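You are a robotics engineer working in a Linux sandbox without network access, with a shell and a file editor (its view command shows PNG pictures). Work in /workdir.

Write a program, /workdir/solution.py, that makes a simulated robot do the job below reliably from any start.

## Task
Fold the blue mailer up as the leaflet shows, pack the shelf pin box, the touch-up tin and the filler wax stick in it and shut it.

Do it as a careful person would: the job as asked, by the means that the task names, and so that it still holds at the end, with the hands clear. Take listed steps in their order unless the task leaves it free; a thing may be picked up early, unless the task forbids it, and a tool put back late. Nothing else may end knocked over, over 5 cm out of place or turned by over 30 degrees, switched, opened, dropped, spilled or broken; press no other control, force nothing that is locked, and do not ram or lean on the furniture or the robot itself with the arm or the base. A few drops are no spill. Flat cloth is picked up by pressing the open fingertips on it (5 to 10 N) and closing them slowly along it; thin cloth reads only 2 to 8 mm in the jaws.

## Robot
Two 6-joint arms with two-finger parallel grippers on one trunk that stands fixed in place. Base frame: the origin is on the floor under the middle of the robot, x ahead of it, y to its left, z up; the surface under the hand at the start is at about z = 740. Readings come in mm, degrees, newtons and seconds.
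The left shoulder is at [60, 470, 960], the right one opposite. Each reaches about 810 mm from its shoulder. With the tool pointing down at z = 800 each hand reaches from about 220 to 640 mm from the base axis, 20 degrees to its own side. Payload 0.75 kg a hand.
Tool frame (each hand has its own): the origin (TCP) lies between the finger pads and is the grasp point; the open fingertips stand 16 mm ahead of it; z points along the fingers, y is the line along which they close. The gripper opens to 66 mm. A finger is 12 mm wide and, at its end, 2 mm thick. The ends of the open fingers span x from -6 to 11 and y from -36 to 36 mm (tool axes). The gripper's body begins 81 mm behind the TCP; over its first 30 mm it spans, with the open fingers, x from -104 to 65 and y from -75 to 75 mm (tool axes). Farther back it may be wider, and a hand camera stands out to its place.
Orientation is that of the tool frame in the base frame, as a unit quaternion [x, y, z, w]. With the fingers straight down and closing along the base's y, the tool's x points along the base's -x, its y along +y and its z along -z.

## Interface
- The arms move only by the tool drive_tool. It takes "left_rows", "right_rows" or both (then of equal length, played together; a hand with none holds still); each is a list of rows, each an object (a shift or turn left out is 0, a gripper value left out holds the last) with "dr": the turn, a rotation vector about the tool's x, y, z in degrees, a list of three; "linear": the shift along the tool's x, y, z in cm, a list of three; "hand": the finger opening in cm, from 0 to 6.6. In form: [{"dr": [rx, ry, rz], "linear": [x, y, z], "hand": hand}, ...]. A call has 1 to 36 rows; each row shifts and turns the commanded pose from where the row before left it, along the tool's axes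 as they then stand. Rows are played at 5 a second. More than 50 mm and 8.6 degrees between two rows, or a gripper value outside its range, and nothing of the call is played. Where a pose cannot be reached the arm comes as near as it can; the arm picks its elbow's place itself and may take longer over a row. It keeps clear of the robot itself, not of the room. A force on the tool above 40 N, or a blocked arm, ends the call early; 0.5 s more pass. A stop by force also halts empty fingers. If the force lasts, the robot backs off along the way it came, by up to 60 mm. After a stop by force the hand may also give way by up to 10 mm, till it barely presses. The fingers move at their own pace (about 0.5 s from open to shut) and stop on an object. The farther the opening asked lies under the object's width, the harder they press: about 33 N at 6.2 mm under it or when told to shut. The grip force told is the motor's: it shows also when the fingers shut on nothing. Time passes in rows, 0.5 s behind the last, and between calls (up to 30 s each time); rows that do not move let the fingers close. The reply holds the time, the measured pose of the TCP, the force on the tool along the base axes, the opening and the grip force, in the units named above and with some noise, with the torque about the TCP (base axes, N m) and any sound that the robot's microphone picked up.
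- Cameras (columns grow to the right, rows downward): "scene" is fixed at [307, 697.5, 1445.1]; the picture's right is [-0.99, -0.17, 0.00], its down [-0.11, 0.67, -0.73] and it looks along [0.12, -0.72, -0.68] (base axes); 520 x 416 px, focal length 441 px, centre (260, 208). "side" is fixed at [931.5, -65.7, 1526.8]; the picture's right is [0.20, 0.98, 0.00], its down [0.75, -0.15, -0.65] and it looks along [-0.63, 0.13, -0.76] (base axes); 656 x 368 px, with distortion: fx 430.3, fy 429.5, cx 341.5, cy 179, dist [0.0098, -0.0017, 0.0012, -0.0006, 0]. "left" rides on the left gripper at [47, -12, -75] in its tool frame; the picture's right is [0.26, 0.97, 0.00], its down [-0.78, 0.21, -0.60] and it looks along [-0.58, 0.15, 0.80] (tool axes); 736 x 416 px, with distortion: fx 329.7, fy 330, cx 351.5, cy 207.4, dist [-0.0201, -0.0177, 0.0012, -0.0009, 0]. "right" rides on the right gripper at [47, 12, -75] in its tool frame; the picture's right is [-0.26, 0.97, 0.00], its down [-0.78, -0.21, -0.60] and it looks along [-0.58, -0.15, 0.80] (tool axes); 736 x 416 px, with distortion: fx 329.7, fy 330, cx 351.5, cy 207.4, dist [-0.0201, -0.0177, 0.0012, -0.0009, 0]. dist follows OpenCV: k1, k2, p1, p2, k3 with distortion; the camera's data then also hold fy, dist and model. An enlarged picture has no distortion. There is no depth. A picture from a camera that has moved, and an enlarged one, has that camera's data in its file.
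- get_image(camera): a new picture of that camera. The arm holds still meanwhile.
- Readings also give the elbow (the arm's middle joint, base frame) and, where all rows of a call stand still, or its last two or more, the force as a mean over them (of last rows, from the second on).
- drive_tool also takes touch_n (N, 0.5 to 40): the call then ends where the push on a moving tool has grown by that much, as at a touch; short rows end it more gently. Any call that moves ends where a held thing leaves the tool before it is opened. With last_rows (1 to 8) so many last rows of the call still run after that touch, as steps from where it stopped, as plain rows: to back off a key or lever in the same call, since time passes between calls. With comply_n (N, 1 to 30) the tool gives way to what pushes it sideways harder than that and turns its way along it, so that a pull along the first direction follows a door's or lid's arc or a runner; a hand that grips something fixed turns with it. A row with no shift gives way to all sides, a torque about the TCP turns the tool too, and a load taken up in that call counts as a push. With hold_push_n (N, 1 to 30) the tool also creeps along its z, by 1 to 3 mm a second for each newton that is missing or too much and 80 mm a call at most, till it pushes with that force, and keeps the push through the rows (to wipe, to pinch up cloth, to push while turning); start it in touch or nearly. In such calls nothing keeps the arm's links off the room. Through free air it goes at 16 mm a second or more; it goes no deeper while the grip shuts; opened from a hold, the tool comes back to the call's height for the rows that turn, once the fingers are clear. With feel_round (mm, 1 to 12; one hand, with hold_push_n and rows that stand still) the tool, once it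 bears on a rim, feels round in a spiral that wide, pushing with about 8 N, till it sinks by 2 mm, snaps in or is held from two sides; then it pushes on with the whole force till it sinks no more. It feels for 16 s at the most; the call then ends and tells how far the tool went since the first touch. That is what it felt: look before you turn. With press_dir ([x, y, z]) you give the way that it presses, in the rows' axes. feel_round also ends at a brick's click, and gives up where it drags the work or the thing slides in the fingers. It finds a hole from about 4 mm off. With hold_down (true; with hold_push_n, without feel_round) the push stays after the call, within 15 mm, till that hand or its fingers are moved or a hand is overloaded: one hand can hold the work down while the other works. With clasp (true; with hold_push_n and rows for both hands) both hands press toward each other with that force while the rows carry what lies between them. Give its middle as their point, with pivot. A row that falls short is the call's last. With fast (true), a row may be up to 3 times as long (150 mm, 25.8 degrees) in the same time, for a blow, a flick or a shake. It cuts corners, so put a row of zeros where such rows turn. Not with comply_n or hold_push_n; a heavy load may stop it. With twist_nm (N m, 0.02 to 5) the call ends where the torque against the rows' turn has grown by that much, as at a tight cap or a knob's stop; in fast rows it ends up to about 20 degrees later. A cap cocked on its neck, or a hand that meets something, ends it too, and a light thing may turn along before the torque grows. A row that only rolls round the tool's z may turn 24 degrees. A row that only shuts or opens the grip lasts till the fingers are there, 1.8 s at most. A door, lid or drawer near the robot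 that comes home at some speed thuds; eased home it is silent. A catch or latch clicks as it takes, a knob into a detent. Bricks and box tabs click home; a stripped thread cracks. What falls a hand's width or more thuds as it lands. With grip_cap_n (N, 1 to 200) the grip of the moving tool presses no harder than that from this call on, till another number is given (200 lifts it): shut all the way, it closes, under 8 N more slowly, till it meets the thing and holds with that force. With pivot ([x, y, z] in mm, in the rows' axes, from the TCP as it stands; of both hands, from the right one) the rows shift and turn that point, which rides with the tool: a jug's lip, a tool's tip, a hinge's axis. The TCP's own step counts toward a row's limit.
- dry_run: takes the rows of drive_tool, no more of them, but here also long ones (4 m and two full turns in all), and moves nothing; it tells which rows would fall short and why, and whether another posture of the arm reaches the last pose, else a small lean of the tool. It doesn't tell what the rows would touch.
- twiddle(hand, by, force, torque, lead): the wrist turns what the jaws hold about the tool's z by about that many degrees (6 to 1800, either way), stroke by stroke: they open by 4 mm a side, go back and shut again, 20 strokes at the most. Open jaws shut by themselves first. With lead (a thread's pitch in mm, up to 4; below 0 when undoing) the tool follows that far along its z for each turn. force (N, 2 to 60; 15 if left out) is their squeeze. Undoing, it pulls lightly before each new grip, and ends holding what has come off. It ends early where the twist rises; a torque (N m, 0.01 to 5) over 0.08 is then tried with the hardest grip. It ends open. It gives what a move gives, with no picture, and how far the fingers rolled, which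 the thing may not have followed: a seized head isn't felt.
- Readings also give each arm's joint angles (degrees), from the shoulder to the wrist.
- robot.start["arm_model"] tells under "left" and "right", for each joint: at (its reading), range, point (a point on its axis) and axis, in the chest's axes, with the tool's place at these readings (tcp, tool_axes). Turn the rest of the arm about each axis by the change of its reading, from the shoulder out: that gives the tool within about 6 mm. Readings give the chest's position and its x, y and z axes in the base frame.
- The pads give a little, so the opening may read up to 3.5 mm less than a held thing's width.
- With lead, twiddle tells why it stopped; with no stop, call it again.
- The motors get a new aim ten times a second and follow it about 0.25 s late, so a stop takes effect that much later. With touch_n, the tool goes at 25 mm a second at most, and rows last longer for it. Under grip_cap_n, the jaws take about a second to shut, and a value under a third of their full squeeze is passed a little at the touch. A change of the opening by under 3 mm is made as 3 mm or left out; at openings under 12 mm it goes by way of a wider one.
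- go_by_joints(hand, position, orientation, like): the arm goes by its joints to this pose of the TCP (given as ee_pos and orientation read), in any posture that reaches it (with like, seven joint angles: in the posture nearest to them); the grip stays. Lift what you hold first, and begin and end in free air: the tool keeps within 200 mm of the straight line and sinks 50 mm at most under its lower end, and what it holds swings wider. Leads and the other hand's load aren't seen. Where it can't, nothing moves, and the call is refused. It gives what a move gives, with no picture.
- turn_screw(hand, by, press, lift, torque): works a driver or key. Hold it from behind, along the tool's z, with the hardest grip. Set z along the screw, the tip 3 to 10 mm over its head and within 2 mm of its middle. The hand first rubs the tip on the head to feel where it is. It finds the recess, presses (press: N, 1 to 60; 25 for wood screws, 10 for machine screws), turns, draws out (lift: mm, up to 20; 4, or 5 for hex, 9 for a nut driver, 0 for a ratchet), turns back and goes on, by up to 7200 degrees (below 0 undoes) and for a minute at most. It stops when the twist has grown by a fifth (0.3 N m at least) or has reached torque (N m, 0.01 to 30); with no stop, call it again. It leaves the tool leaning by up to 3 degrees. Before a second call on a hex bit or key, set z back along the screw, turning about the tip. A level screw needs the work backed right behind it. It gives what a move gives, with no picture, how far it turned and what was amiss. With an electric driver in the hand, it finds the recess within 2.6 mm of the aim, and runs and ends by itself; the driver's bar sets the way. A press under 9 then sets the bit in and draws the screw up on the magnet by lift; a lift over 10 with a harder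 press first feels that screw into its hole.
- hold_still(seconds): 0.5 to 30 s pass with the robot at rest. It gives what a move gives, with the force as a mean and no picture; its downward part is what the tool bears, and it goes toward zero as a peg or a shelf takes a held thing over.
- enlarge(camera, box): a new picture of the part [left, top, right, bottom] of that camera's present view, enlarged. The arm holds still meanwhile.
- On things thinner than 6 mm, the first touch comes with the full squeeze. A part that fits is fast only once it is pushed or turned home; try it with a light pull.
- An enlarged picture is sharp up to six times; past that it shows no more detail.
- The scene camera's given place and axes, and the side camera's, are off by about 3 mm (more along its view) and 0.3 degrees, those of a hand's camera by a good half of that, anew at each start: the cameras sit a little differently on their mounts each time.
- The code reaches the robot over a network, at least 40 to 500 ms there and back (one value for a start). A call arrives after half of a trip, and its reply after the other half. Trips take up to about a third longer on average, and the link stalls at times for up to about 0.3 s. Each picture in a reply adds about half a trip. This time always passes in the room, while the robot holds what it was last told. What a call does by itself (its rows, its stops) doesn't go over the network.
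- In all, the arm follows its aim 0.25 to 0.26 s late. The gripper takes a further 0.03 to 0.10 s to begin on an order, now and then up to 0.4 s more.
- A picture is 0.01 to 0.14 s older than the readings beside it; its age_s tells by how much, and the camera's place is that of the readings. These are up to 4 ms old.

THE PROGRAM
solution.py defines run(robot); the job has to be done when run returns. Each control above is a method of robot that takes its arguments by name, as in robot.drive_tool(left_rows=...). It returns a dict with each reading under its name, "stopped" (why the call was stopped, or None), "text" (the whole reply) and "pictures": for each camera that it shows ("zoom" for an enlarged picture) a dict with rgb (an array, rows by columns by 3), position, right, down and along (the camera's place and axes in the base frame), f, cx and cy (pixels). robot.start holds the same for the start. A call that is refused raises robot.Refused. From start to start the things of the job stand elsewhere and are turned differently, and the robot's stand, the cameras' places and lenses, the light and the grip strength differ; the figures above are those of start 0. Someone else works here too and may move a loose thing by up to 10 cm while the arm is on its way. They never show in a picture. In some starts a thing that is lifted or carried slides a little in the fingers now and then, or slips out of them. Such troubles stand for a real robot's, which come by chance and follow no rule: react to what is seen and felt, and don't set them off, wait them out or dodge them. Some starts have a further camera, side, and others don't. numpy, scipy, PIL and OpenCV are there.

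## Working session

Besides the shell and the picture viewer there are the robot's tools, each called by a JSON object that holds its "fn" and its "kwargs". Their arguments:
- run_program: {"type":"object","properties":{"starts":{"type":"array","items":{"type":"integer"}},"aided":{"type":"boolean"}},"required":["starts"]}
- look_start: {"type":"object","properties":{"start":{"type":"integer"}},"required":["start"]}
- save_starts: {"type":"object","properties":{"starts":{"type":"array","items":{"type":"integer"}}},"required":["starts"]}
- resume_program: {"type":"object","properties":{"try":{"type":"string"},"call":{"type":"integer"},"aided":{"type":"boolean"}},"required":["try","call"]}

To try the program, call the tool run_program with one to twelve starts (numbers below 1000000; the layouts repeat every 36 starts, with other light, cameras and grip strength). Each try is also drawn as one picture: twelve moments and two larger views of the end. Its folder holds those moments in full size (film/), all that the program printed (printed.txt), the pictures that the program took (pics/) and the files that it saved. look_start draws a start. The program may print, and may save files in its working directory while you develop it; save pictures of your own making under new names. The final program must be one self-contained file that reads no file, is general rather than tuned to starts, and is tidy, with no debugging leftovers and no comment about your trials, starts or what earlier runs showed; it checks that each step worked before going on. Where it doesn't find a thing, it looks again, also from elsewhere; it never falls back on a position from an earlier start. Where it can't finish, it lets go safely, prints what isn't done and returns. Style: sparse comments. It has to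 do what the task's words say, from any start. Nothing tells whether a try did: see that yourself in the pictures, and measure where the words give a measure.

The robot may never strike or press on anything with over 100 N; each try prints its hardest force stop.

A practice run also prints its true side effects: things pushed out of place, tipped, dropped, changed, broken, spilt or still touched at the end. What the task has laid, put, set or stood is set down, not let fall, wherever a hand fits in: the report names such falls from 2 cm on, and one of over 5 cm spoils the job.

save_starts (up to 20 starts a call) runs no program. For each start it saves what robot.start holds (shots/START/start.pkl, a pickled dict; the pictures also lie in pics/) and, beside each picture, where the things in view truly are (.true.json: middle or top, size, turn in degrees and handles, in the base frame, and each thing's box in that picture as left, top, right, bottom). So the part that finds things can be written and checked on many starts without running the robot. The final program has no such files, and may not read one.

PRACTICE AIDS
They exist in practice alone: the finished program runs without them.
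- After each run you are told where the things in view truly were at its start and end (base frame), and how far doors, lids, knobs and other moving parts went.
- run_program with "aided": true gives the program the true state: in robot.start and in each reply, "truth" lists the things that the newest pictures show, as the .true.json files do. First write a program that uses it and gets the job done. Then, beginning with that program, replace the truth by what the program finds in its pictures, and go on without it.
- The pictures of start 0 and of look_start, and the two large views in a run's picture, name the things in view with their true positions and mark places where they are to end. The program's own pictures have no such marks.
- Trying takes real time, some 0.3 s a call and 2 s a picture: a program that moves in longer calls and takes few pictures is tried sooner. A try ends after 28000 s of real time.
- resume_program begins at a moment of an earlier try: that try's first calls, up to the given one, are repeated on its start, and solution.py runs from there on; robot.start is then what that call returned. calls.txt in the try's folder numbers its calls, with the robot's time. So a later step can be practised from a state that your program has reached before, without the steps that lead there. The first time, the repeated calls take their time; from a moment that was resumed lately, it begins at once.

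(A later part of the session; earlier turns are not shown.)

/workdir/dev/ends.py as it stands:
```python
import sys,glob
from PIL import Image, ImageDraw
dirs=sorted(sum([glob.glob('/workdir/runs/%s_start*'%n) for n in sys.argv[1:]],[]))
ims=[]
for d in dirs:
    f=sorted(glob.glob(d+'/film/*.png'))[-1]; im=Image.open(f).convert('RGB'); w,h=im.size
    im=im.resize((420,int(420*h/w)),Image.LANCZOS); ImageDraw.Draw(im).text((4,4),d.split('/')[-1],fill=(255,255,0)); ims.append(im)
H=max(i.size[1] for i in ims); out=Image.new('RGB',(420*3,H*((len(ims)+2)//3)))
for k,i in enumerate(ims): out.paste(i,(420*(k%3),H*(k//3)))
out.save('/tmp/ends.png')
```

View /tmp/ends.png

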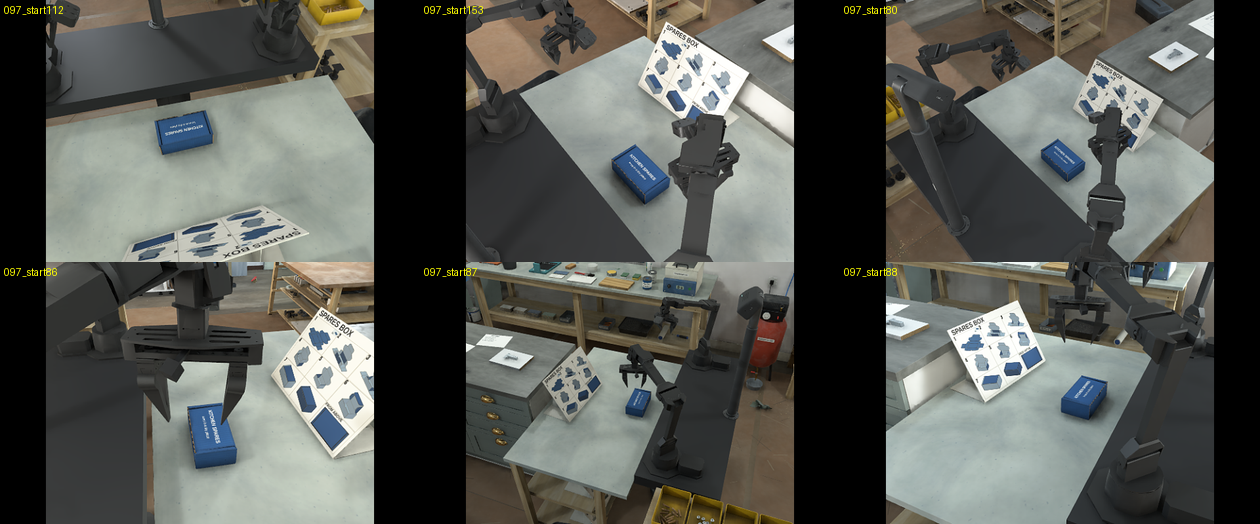

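{"fn": "run_program", "kwargs": {"starts": [89,91,92,94,95,97]}}

```text
start 89: the program ran to its end; ended at 1395 s after 608 calls; force stops 1, the hardest at 40 N; side effects: none; picture: runs/098_start89/film.png
truly, at the start (base frame, mm): blue mailer middle [319.0, 35.0, 741.0], turned -71.0 degrees; shelf pin box middle [273.0, 394.0, 749.0], turned -78.0 degrees; blue mailer inside top [323.0, 36.0, 743.0], turned -71.0 degrees; touch-up tin middle [574.0, 337.0, 749.0], turned -86.0 degrees; filler wax stick middle [532.0, -152.0, 748.0], turned 17.0 degrees; blue mailer right outer wall middle [359.0, -83.0, 741.0], turned to -0.0 degrees (shut 90.0, open 0.0); blue mailer right wall top middle [370.0, -115.0, 741.0], turned to 0.0 degrees (shut 90.0, open 0.0); blue mailer right front ear middle [277.0, -100.0, 741.0], turned to -0.0 degrees (shut 90.0, open 0.0); blue mailer right back ear middle [434.0, -46.0, 741.0], turned to 0.0 degrees (shut 90.0, open 0.0); blue mailer right inner wall middle [381.0, -146.0, 741.0], turned to 0.0 degrees (shut 90.0, open 0.0); blue mailer front wall middle [239.0, 7.0, 741.0], turned to 0.0 degrees (shut 90.0, open 0.0); blue mailer back wall middle [399.0, 62.0, 741.0], turned to -0.0 degrees (shut 90.0, open 0.0); blue mailer right lid wing middle [512.0, -10.0, 741.0], turned to 0.0 degrees (shut 90.0, open 0.0); blue mailer lid middle [478.0, 89.0, 741.0], turned to -0.0 degrees (shut 90.0, open 0.0); blue mailer left back ear middle [361.0, 169.0, 741.0], turned to 0.0 degrees (shut 90.0, open 0.0); blue mailer left lid wing middle [444.0, 188.0, 741.0], turned to 0.0 degrees (shut 90.0, open 0.0)
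truly, at the end (base frame, mm): blue mailer middle [363.0, 0.0, 741.0], turned -90.0 degrees; shelf pin box middle [365.0, 37.0, 752.0], turned -179.0 degrees; blue mailer inside top [367.0, 0.0, 743.0], turned -90.0 degrees; touch-up tin middle [360.0, -48.0, 752.0], turned -161.0 degrees; filler wax stick middle [365.0, -6.0, 751.0], turned 180.0 degrees; blue mailer right wall top middle [362.0, -90.0, 803.0], turned to 89.6 degrees (shut 90.0, open 0.0); blue mailer left wall top middle [363.0, 90.0, 803.0], turned to 89.3 degrees (shut 90.0, open 0.0); blue mailer right front ear middle [332.0, -90.0, 771.0], turned to 89.8 degrees (shut 90.0, open 0.0); blue mailer right outer wall middle [362.0, -94.0, 772.0], turned to 89.6 degrees (shut 90.0, open 0.0); blue mailer right lid wing middle [364.0, -81.0, 778.0], turned to 93.5 degrees (shut 90.0, open 0.0); blue mailer left front ear middle [332.0, 90.0, 771.0], turned to 89.5 degrees (shut 90.0, open 0.0); blue mailer right inner wall middle [362.0, -87.0, 773.0], turned to 89.7 degrees (shut 90.0, open 0.0); blue mailer left outer wall middle [363.0, 93.0, 772.0], turned to 89.5 degrees (shut 90.0, open 0.0); blue mailer left lid wing middle [364.0, 81.0, 778.0], turned to 93.3 degrees (shut 90.0, open 0.0); blue mailer left inner wall middle [363.0, 86.0, 773.0], turned to 90.1 degrees (shut 90.0, open 0.0); blue mailer right back ear middle [392.0, -90.0, 770.0], turned to 89.5 degrees (shut 90.0, open 0.0)
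truly, parts that move: blue mailer right outer wall turns from 90 (shut) to 0 (open) degrees: -0 at the start, -0 to 90.5 on the way, 89.6 at the end; blue mailer right wall top turns from 90 (shut) to 0 (open) degrees: 0 at the start, 0 to 98.8 on the way, 89.6 at the end; blue mailer right front ear turns from 90 (shut) to 0 (open) degrees: -0 at the start, -60.2 to 166.6 on the way, 89.8 at the end; blue mailer right back ear turns from 90 (shut) to 0 (open) degrees: 0 at the start, -53.1 to 140.5 on the way, 89.5 at the end; blue mailer right inner wall turns from 90 (shut) to 0 (open) degrees: 0 at the start, 0 to 107.9 on the way, 89.7 at the end; blue mailer front wall turns from 90 (shut) to 0 (open) degrees: 0 at the start, 0 to 155.4 on the way, 89.3 at the end; blue mailer back wall turns from 90 (shut) to 0 (open) degrees: -0 at the start, -0.2 to 160 on the way, 91.1 at the end; blue mailer right lid wing turns from 90 (shut) to 0 (open) degrees: 0 at the start, 0 to 156.5 on the way, 93.5 at the end
Trouble: stopped in row 2 (left hand): the force on the tool passed its limit at 40 N (the readings are from after the stop); the commanded pose is now the measured one
Trouble: the shelf pin box is not in the fingers

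start 91: the program ran to its end; ended at 1521 s after 614 calls; force stops 0; side effects: none; picture: runs/098_start91/film.png
truly, at the start (base frame, mm): blue mailer middle [272.0, 123.0, 741.0], turned -94.0 degrees; shelf pin box middle [387.0, 381.0, 749.0], turned -117.0 degrees; blue mailer inside top [276.0, 122.0, 743.0], turned -94.0 degrees; touch-up tin middle [576.0, 311.0, 749.0], turned -118.0 degrees; filler wax stick middle [462.0, -163.0, 748.0], turned -2.0 degrees; blue mailer right outer wall middle [263.0, -1.0, 741.0], turned to -0.0 degrees (shut 90.0, open 0.0); blue mailer right wall top middle [260.0, -35.0, 741.0], turned to 0.0 degrees (shut 90.0, open 0.0); blue mailer right back ear middle [346.0, 3.0, 741.0], turned to 0.0 degrees (shut 90.0, open 0.0); blue mailer right inner wall middle [258.0, -68.0, 741.0], turned to 0.0 degrees (shut 90.0, open 0.0); blue mailer right front ear middle [181.0, 16.0, 741.0], turned to -0.0 degrees (shut 90.0, open 0.0); blue mailer back wall middle [357.0, 116.0, 741.0], turned to -0.0 degrees (shut 90.0, open 0.0); blue mailer right lid wing middle [432.0, 6.0, 741.0], turned to 0.0 degrees (shut 90.0, open 0.0); blue mailer front wall middle [188.0, 129.0, 741.0], turned to -0.0 degrees (shut 90.0, open 0.0); blue mailer lid middle [439.0, 110.0, 741.0], turned to -0.0 degrees (shut 90.0, open 0.0); blue mailer left inner wall middle [287.0, 313.0, 741.0], turned to 0.0 degrees (shut 90.0, open 0.0); blue mailer left wall top middle [285.0, 280.0, 741.0], turned to 0.0 degrees (shut 90.0, open 0.0)
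truly, at the end (base frame, mm): blue mailer middle [359.0, 3.0, 741.0], turned -88.0 degrees; shelf pin box middle [361.0, 40.0, 752.0], turned -178.0 degrees; blue mailer inside top [363.0, 3.0, 743.0], turned -88.0 degrees; touch-up tin middle [359.0, -41.0, 752.0], turned 163.0 degrees; filler wax stick middle [359.0, -1.0, 751.0], turned 2.0 degrees; blue mailer left wall top middle [355.0, 93.0, 802.0], turned to 92.2 degrees (shut 90.0, open 0.0); blue mailer right wall top middle [362.0, -87.0, 802.0], turned to 93.4 degrees (shut 90.0, open 0.0); blue mailer left front ear middle [324.0, 92.0, 771.0], turned to 89.5 degrees (shut 90.0, open 0.0); blue mailer left outer wall middle [355.0, 96.0, 772.0], turned to 89.6 degrees (shut 90.0, open 0.0); blue mailer left lid wing middle [356.0, 84.0, 778.0], turned to 93.4 degrees (shut 90.0, open 0.0); blue mailer right front ear middle [332.0, -88.0, 771.0], turned to 89.7 degrees (shut 90.0, open 0.0); blue mailer left inner wall middle [355.0, 89.0, 772.0], turned to 87.1 degrees (shut 90.0, open 0.0); blue mailer right outer wall middle [362.0, -91.0, 772.0], turned to 89.6 degrees (shut 90.0, open 0.0); blue mailer right lid wing middle [363.0, -78.0, 778.0], turned to 93.4 degrees (shut 90.0, open 0.0); blue mailer right inner wall middle [362.0, -83.0, 772.0], turned to 85.9 degrees (shut 90.0, open 0.0); blue mailer left back ear middle [385.0, 94.0, 770.0], turned to 89.5 degrees (shut 90.0, open 0.0)
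truly, parts that move: blue mailer right outer wall turns from 90 (shut) to 0 (open) degrees: -0 at the start, -0 to 90.5 on the way, 89.6 at the end; blue mailer right wall top turns from 90 (shut) to 0 (open) degrees: 0 at the start, 0 to 98.8 on the way, 93.4 at the end; blue mailer right back ear turns from 90 (shut) to 0 (open) degrees: 0 at the start, -54.8 to 154.3 on the way, 89.5 at the end; blue mailer right inner wall turns from 90 (shut) to 0 (open) degrees: 0 at the start, 0 to 108.3 on the way, 85.9 at the end; blue mailer right front ear turns from 90 (shut) to 0 (open) degrees: -0 at the start, -66.2 to 169.5 on the way, 89.7 at the end; blue mailer back wall turns from 90 (shut) to 0 (open) degrees: -0 at the start, -0.1 to 158.4 on the way, 91.2 at the end; blue mailer right lid wing turns from 90 (shut) to 0 (open) degrees: 0 at the start, 0 to 156.3 on the way, 93.4 at the end; blue mailer front wall turns from 90 (shut) to 0 (open) degrees: -0 at the start, -0 to 157.3 on the way, 89.2 at the end
Trouble: the touch-up tin is not in the fingers

start 92: the program ran to its end; ended at 1650 s after 563 calls; force stops 0; side effects: none; picture: runs/098_start92/film.png
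truly, at the start (base frame, mm): blue mailer middle [327.0, 48.0, 741.0], turned -85.0 degrees; shelf pin box middle [444.0, 351.0, 749.0], turned -74.0 degrees; blue mailer inside top [331.0, 49.0, 743.0], turned -85.0 degrees; touch-up tin middle [631.0, 354.0, 749.0], turned -130.0 degrees; filler wax stick middle [451.0, -154.0, 748.0], turned -19.0 degrees; blue mailer left inner wall middle [312.0, 239.0, 741.0], turned to 0.0 degrees (shut 90.0, open 0.0); blue mailer left wall top middle [314.0, 206.0, 741.0], turned to 0.0 degrees (shut 90.0, open 0.0); blue mailer left back ear middle [401.0, 168.0, 741.0], turned to 0.0 degrees (shut 90.0, open 0.0); blue mailer left outer wall middle [317.0, 172.0, 741.0], turned to -0.0 degrees (shut 90.0, open 0.0); blue mailer right front ear middle [253.0, -72.0, 741.0], turned to -0.0 degrees (shut 90.0, open 0.0); blue mailer right outer wall middle [337.0, -75.0, 741.0], turned to -0.0 degrees (shut 90.0, open 0.0); blue mailer front wall middle [243.0, 42.0, 741.0], turned to 0.0 degrees (shut 90.0, open 0.0); blue mailer left lid wing middle [486.0, 166.0, 741.0], turned to 0.0 degrees (shut 90.0, open 0.0); blue mailer right wall top middle [340.0, -109.0, 741.0], turned to 0.0 degrees (shut 90.0, open 0.0); blue mailer right back ear middle [419.0, -58.0, 741.0], turned to 0.0 degrees (shut 90.0, open 0.0); blue mailer right inner wall middle [342.0, -142.0, 741.0], turned to 0.0 degrees (shut 90.0, open 0.0)
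truly, at the end (base frame, mm): blue mailer middle [356.0, 6.0, 741.0], turned -90.0 degrees; shelf pin box middle [359.0, 43.0, 752.0], turned -180.0 degrees; blue mailer inside top [360.0, 6.0, 743.0], turned -90.0 degrees; touch-up tin middle [357.0, -42.0, 752.0], turned 154.0 degrees; filler wax stick middle [357.0, 1.0, 751.0], turned 0.0 degrees; blue mailer left wall top middle [355.0, 96.0, 802.0], turned to 92.0 degrees (shut 90.0, open 0.0); blue mailer right wall top middle [356.0, -84.0, 802.0], turned to 94.3 degrees (shut 90.0, open 0.0); blue mailer left front ear middle [325.0, 96.0, 771.0], turned to 89.5 degrees (shut 90.0, open 0.0); blue mailer left outer wall middle [355.0, 100.0, 772.0], turned to 89.6 degrees (shut 90.0, open 0.0); blue mailer left lid wing middle [356.0, 87.0, 778.0], turned to 91.9 degrees (shut 90.0, open 0.0); blue mailer left inner wall middle [355.0, 92.0, 772.0], turned to 87.3 degrees (shut 90.0, open 0.0); blue mailer right front ear middle [325.0, -84.0, 771.0], turned to 89.7 degrees (shut 90.0, open 0.0); blue mailer right outer wall middle [356.0, -87.0, 772.0], turned to 89.6 degrees (shut 90.0, open 0.0); blue mailer right lid wing middle [357.0, -75.0, 778.0], turned to 92.6 degrees (shut 90.0, open 0.0); blue mailer right inner wall middle [356.0, -80.0, 772.0], turned to 85.0 degrees (shut 90.0, open 0.0); blue mailer left back ear middle [385.0, 96.0, 770.0], turned to 89.5 degrees (shut 90.0, open 0.0)
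truly, parts that move: blue mailer left inner wall turns from 90 (shut) to 0 (open) degrees: 0 at the start, 0 to 108.8 on the way, 87.3 at the end; blue mailer left wall top turns from 90 (shut) to 0 (open) degrees: 0 at the start, -0.2 to 98.7 on the way, 92 at the end; blue mailer left back ear turns from 90 (shut) to 0 (open) degrees: 0 at the start, -66.2 to 143.2 on the way, 89.5 at the end; blue mailer left outer wall turns from 90 (shut) to 0 (open) degrees: -0 at the start, -0 to 90.4 on the way, 89.6 at the end; blue mailer right front ear turns from 90 (shut) to 0 (open) degrees: -0 at the start, -60.1 to 167.7 on the way, 89.7 at the end; blue mailer right outer wall turns from 90 (shut) to 0 (open) degrees: -0 at the start, -0 to 90.5 on the way, 89.6 at the end; blue mailer front wall turns from 90 (shut) to 0 (open) degrees: 0 at the start, 0 to 155.4 on the way, 89.3 at the end; blue mailer left lid wing turns from 90 (shut) to 0 (open) degrees: 0 at the start, 0 to 155.2 on the way, 91.9 at the end
Trouble: the shelf pin box is not in the fingers

start 94: the program ran to its end; ended at 1624 s after 638 calls; force stops 0; side effects: none; picture: runs/098_start94/film.png
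truly, at the start (base frame, mm): blue mailer middle [376.0, 13.0, 741.0], turned -62.0 degrees; shelf pin box middle [430.0, 319.0, 749.0], turned -45.0 degrees; blue mailer inside top [379.0, 14.0, 743.0], turned -62.0 degrees; touch-up tin middle [541.0, 353.0, 749.0], turned -71.0 degrees; filler wax stick middle [595.0, -181.0, 748.0], turned -36.0 degrees; blue mailer right front ear middle [354.0, -127.0, 741.0], turned to -0.0 degrees (shut 90.0, open 0.0); blue mailer front wall middle [301.0, -26.0, 741.0], turned to 0.0 degrees (shut 90.0, open 0.0); blue mailer right outer wall middle [433.0, -97.0, 741.0], turned to -0.0 degrees (shut 90.0, open 0.0); blue mailer right wall top middle [449.0, -127.0, 741.0], turned to 0.0 degrees (shut 90.0, open 0.0); blue mailer right inner wall middle [464.0, -157.0, 741.0], turned to 0.0 degrees (shut 90.0, open 0.0); blue mailer right back ear middle [502.0, -50.0, 741.0], turned to 0.0 degrees (shut 90.0, open 0.0); blue mailer back wall middle [451.0, 52.0, 741.0], turned to -0.0 degrees (shut 90.0, open 0.0); blue mailer left back ear middle [397.0, 152.0, 741.0], turned to 0.0 degrees (shut 90.0, open 0.0); blue mailer left front ear middle [249.0, 75.0, 741.0], turned to -0.0 degrees (shut 90.0, open 0.0); blue mailer left inner wall middle [287.0, 182.0, 741.0], turned to 0.0 degrees (shut 90.0, open 0.0); blue mailer left lid wing middle [476.0, 183.0, 741.0], turned to 0.0 degrees (shut 90.0, open 0.0)
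truly, at the end (base frame, mm): blue mailer middle [360.0, 5.0, 741.0], turned -90.0 degrees; shelf pin box middle [364.0, 42.0, 752.0], turned -180.0 degrees; blue mailer inside top [364.0, 5.0, 743.0], turned -90.0 degrees; touch-up tin middle [360.0, -44.0, 752.0], turned -147.0 degrees; filler wax stick middle [362.0, 0.0, 751.0], turned 1.0 degrees; blue mailer left wall top middle [360.0, 95.0, 803.0], turned to 89.6 degrees (shut 90.0, open 0.0); blue mailer right wall top middle [361.0, -86.0, 802.0], turned to 93.2 degrees (shut 90.0, open 0.0); blue mailer left front ear middle [329.0, 95.0, 771.0], turned to 89.5 degrees (shut 90.0, open 0.0); blue mailer right front ear middle [330.0, -85.0, 771.0], turned to 89.8 degrees (shut 90.0, open 0.0); blue mailer left outer wall middle [360.0, 98.0, 772.0], turned to 89.5 degrees (shut 90.0, open 0.0); blue mailer right outer wall middle [361.0, -89.0, 772.0], turned to 89.6 degrees (shut 90.0, open 0.0); blue mailer left lid wing middle [361.0, 86.0, 778.0], turned to 93.0 degrees (shut 90.0, open 0.0); blue mailer right lid wing middle [362.0, -76.0, 778.0], turned to 92.1 degrees (shut 90.0, open 0.0); blue mailer left inner wall middle [360.0, 91.0, 773.0], turned to 89.7 degrees (shut 90.0, open 0.0); blue mailer right inner wall middle [361.0, -82.0, 772.0], turned to 86.2 degrees (shut 90.0, open 0.0); blue mailer left back ear middle [389.0, 95.0, 770.0], turned to 89.5 degrees (shut 90.0, open 0.0)
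truly, parts that move: blue mailer right front ear turns from 90 (shut) to 0 (open) degrees: -0 at the start, -59 to 166.1 on the way, 89.8 at the end; blue mailer front wall turns from 90 (shut) to 0 (open) degrees: 0 at the start, 0 to 155 on the way, 89.2 at the end; blue mailer right outer wall turns from 90 (shut) to 0 (open) degrees: -0 at the start, -0 to 90.4 on the way, 89.6 at the end; blue mailer right wall top turns from 90 (shut) to 0 (open) degrees: 0 at the start, 0 to 99.1 on the way, 93.2 at the end; blue mailer right inner wall turns from 90 (shut) to 0 (open) degrees: 0 at the start, 0 to 108.2 on the way, 86.2 at the end; blue mailer right back ear turns from 90 (shut) to 0 (open) degrees: 0 at the start, -34.1 to 142.5 on the way, 89.5 at the end; blue mailer back wall turns from 90 (shut) to 0 (open) degrees: -0 at the start, -0.4 to 156.9 on the way, 91.2 at the end; blue mailer left back ear turns from 90 (shut) to 0 (open) degrees: 0 at the start, -60 to 158.1 on the way, 89.5 at the end

start 95: the program ran to its end; ended at 1345 s after 562 calls; force stops 0; side effects: none; picture: runs/098_start95/film.png
truly, at the start (base frame, mm): blue mailer middle [332.0, 17.0, 741.0], turned -96.0 degrees; shelf pin box middle [304.0, 397.0, 749.0], turned -69.0 degrees; blue mailer inside top [336.0, 16.0, 743.0], turned -96.0 degrees; touch-up tin middle [423.0, 319.0, 749.0], turned -62.0 degrees; filler wax stick middle [426.0, -258.0, 748.0], turned -56.0 degrees; blue mailer right outer wall middle [319.0, -106.0, 741.0], turned to -0.0 degrees (shut 90.0, open 0.0); blue mailer right back ear middle [402.0, -105.0, 741.0], turned to 0.0 degrees (shut 90.0, open 0.0); blue mailer right wall top middle [315.0, -140.0, 741.0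], turned to 0.0 degrees (shut 90.0, open 0.0); blue mailer right inner wall middle [311.0, -173.0, 741.0], turned to 0.0 degrees (shut 90.0, open 0.0); blue mailer back wall middle [416.0, 8.0, 741.0], turned to -0.0 degrees (shut 90.0, open 0.0); blue mailer right front ear middle [237.0, -87.0, 741.0], turned to -0.0 degrees (shut 90.0, open 0.0); blue mailer front wall middle [248.0, 26.0, 741.0], turned to 0.0 degrees (shut 90.0, open 0.0); blue mailer right lid wing middle [488.0, -105.0, 741.0], turned to 0.0 degrees (shut 90.0, open 0.0); blue mailer lid middle [498.0, -1.0, 741.0], turned to -0.0 degrees (shut 90.0, open 0.0); blue mailer left inner wall middle [352.0, 207.0, 741.0], turned to 0.0 degrees (shut 90.0, open 0.0); blue mailer left back ear middle [427.0, 121.0, 741.0], turned to 0.0 degrees (shut 90.0, open 0.0)
truly, at the end (base frame, mm): blue mailer middle [361.0, 3.0, 741.0], turned -89.0 degrees; shelf pin box middle [364.0, 41.0, 752.0], turned -179.0 degrees; blue mailer inside top [365.0, 3.0, 743.0], turned -89.0 degrees; touch-up tin middle [363.0, -45.0, 752.0], turned -144.0 degrees; filler wax stick middle [364.0, -1.0, 751.0], turned 1.0 degrees; blue mailer left wall top middle [360.0, 93.0, 802.0], turned to 92.7 degrees (shut 90.0, open 0.0); blue mailer right wall top middle [363.0, -88.0, 802.0], turned to 93.3 degrees (shut 90.0, open 0.0); blue mailer right front ear middle [332.0, -88.0, 771.0], turned to 89.7 degrees (shut 90.0, open 0.0); blue mailer left front ear middle [329.0, 92.0, 771.0], turned to 89.5 degrees (shut 90.0, open 0.0); blue mailer right outer wall middle [363.0, -91.0, 772.0], turned to 89.6 degrees (shut 90.0, open 0.0); blue mailer left outer wall middle [360.0, 96.0, 772.0], turned to 89.6 degrees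 (shut 90.0, open 0.0); blue mailer left lid wing middle [361.0, 84.0, 778.0], turned to 92.7 degrees (shut 90.0, open 0.0); blue mailer right lid wing middle [364.0, -78.0, 778.0], turned to 94.4 degrees (shut 90.0, open 0.0); blue mailer left inner wall middle [360.0, 89.0, 772.0], turned to 86.6 degrees (shut 90.0, open 0.0); blue mailer right inner wall middle [363.0, -84.0, 772.0], turned to 86.1 degrees (shut 90.0, open 0.0); blue mailer left back ear middle [390.0, 93.0, 770.0], turned to 89.5 degrees (shut 90.0, open 0.0)
truly, parts that move: blue mailer right outer wall turns from 90 (shut) to 0 (open) degrees: -0 at the start, -0 to 90.5 on the way, 89.6 at the end; blue mailer right back ear turns from 90 (shut) to 0 (open) degrees: 0 at the start, -36.5 to 146.3 on the way, 89.5 at the end; blue mailer right wall top turns from 90 (shut) to 0 (open) degrees: 0 at the start, -1.6 to 98.5 on the way, 93.3 at the end; blue mailer right inner wall turns from 90 (shut) to 0 (open) degrees: 0 at the start, -0.1 to 109.9 on the way, 86.1 at the end; blue mailer back wall turns from 90 (shut) to 0 (open) degrees: -0 at the start, -0 to 160.5 on the way, 91.2 at the end; blue mailer right front ear turns from 90 (shut) to 0 (open) degrees: -0 at the start, -58.3 to 161.6 on the way, 89.7 at the end; blue mailer front wall turns from 90 (shut) to 0 (open) degrees: 0 at the start, 0 to 154.8 on the way, 89.2 at the end; blue mailer right lid wing turns from 90 (shut) to 0 (open) degrees: 0 at the start, 0 to 158.1 on the way, 94.4 at the end

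start 97: the program ran to its end; ended at 1525 s after 594 calls; force stops 0; side effects: none; picture: runs/098_start97/film.png
truly, at the start (base frame, mm): blue mailer middle [313.0, 73.0, 741.0], turned -106.0 degrees; shelf pin box middle [320.0, 366.0, 749.0], turned -78.0 degrees; blue mailer inside top [317.0, 72.0, 743.0], turned -106.0 degrees; touch-up tin middle [556.0, 260.0, 749.0], turned -125.0 degrees; filler wax stick middle [398.0, -260.0, 748.0], turned -4.0 degrees; blue mailer right back ear middle [360.0, -59.0, 741.0], turned to 0.0 degrees (shut 90.0, open 0.0); blue mailer right outer wall middle [278.0, -46.0, 741.0], turned to -0.0 degrees (shut 90.0, open 0.0); blue mailer right wall top middle [268.0, -78.0, 741.0], turned to 0.0 degrees (shut 90.0, open 0.0); blue mailer right lid wing middle [444.0, -74.0, 741.0], turned to 0.0 degrees (shut 90.0, open 0.0); blue mailer right inner wall middle [259.0, -110.0, 741.0], turned to 0.0 degrees (shut 90.0, open 0.0); blue mailer back wall middle [394.0, 50.0, 741.0], turned to -0.0 degrees (shut 90.0, open 0.0); blue mailer right front ear middle [201.0, -12.0, 741.0], turned to -0.0 degrees (shut 90.0, open 0.0); blue mailer lid middle [473.0, 26.0, 741.0], turned to -0.0 degrees (shut 90.0, open 0.0); blue mailer front wall middle [232.0, 97.0, 741.0], turned to 0.0 degrees (shut 90.0, open 0.0); blue mailer left inner wall middle [367.0, 257.0, 741.0], turned to 0.0 degrees (shut 90.0, open 0.0); blue mailer tuck flap middle [549.0, 4.0, 741.0], turned to -0.0 degrees (shut 90.0, open 0.0)
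truly, at the end (base frame, mm): blue mailer middle [355.0, 9.0, 741.0], turned -90.0 degrees; shelf pin box middle [358.0, 47.0, 752.0], turned 180.0 degrees; blue mailer inside top [359.0, 9.0, 743.0], turned -90.0 degrees; touch-up tin middle [352.0, -40.0, 752.0], turned 112.0 degrees; filler wax stick middle [359.0, 5.0, 751.0], turned 0.0 degrees; blue mailer left wall top middle [355.0, 99.0, 803.0], turned to 88.8 degrees (shut 90.0, open 0.0); blue mailer right wall top middle [354.0, -82.0, 802.0], turned to 93.7 degrees (shut 90.0, open 0.0); blue mailer left front ear middle [324.0, 99.0, 771.0], turned to 89.5 degrees (shut 90.0, open 0.0); blue mailer left outer wall middle [355.0, 102.0, 772.0], turned to 89.5 degrees (shut 90.0, open 0.0); blue mailer left lid wing middle [356.0, 90.0, 778.0], turned to 92.8 degrees (shut 90.0, open 0.0); blue mailer left inner wall middle [355.0, 95.0, 773.0], turned to 90.5 degrees (shut 90.0, open 0.0); blue mailer right front ear middle [324.0, -81.0, 771.0], turned to 90.0 degrees (shut 90.0, open 0.0); blue mailer right outer wall middle [354.0, -85.0, 772.0], turned to 89.6 degrees (shut 90.0, open 0.0); blue mailer right lid wing middle [356.0, -72.0, 778.0], turned to 92.3 degrees (shut 90.0, open 0.0); blue mailer left back ear middle [384.0, 99.0, 770.0], turned to 89.5 degrees (shut 90.0, open 0.0); blue mailer right inner wall middle [354.0, -78.0, 772.0], turned to 85.6 degrees (shut 90.0, open 0.0)
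truly, parts that move: blue mailer right back ear turns from 90 (shut) to 0 (open) degrees: 0 at the start, -47.9 to 158.5 on the way, 90 at the end; blue mailer right outer wall turns from 90 (shut) to 0 (open) degrees: -0 at the start, -0 to 90.7 on the way, 89.6 at the end; blue mailer right wall top turns from 90 (shut) to 0 (open) degrees: 0 at the start, -1.6 to 98.8 on the way, 93.7 at the end; blue mailer right lid wing turns from 90 (shut) to 0 (open) degrees: 0 at the start, -0.5 to 155.5 on the way, 92.3 at the end; blue mailer right inner wall turns from 90 (shut) to 0 (open) degrees: 0 at the start, -0.1 to 107.9 on the way, 85.6 at the end; blue mailer back wall turns from 90 (shut) to 0 (open) degrees: -0 at the start, -0 to 160.2 on the way, 91.1 at the end; blue mailer right front ear turns from 90 (shut) to 0 (open) degrees: -0 at the start, -64.4 to 172 on the way, 90 at the end; blue mailer lid turns from 90 (shut) to 0 (open) degrees: -0 at the start, -95.6 to 91.4 on the way, 91.4 at the end
```

```bash
cd /workdir; cmp solution.py dev/built_097.py && echo same; for s in 89 91 92 94 95 97; do echo "== $s"; cat runs/098_start$s/printed.txt; done; python3 dev/ends.py 098; grep -n "^import\|^from" solution.py; grep -n "open(\|pickle\|truth\|sys.path\|\.log(" solution.py; grep -n "#" solution.py; sed -n 1,20p solution.py
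```

```text
same
== 89
Trouble: stopped in row 2 (left hand): the force on the tool passed its limit at 40 N (the readings are from after the stop); the commanded pose is now the measured one
Trouble: the shelf pin box is not in the fingers
== 91
Trouble: the touch-up tin is not in the fingers
== 92
Trouble: the shelf pin box is not in the fingers
== 94
== 95
== 97
2:import re
3:from collections import Counter
4:from contextlib import suppress
5:from functools import partial
6:from itertools import product
8:import cv2
9:import numpy as np
10:from scipy.ndimage import gaussian_filter, map_coordinates
11:from scipy.spatial import ConvexHull
12:from scipy.spatial.transform import Rotation
802:    red, green, blue = np.moveaxis(np.log(view.rgb + 10), 2, 0)
63:# ---------------------------------------------------------------- the blank
64:# Blank axes: u towards the lid, v to the left, w up; origin under the middle of the floor panel.
156:# ---------------------------------------------------------------- the arms
221:# ---------------------------------------------------------------- pictures
572:# ---------------------------------------------------------------- finding and following the blank
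765:# ---------------------------------------------------------------- the things to pack
819:        # The lid's edge, its bright rim and the shadow round it; then the print in its middle.
1355:        # The tuck stays bent till its end is well below the front wall's rim.
1412:    # ------------------------------------------------------------ finding and moving the things
1628:    # ------------------------------------------------------------ making room
1722:    # ------------------------------------------------------------ the steps, each with its check
"""Folds the blue mailer up, packs the three things in it and shuts it."""
import re
from collections import Counter
from contextlib import suppress
from functools import partial
from itertools import product

import cv2
import numpy as np
from scipy.ndimage import gaussian_filter, map_coordinates
from scipy.spatial import ConvexHull
from scipy.spatial.transform import Rotation

inv, norm = np.linalg.inv, np.linalg.norm
HANDS = ('left', 'right')
SIGN = {'left': 1, 'right': -1}


def vec(*a):
    return np.array(a, float)
```

View /tmp/ends.png

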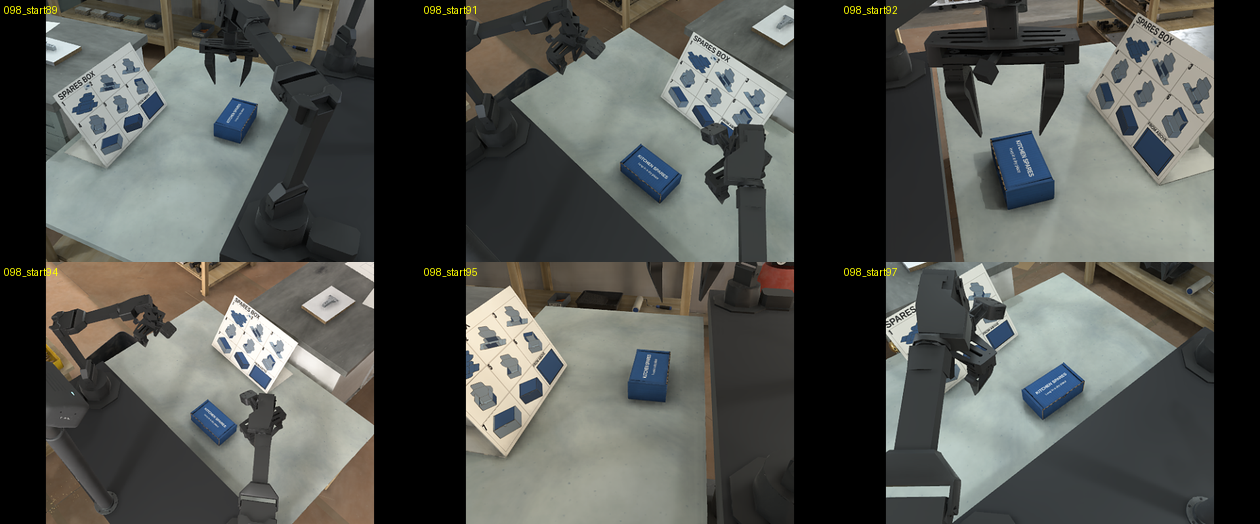

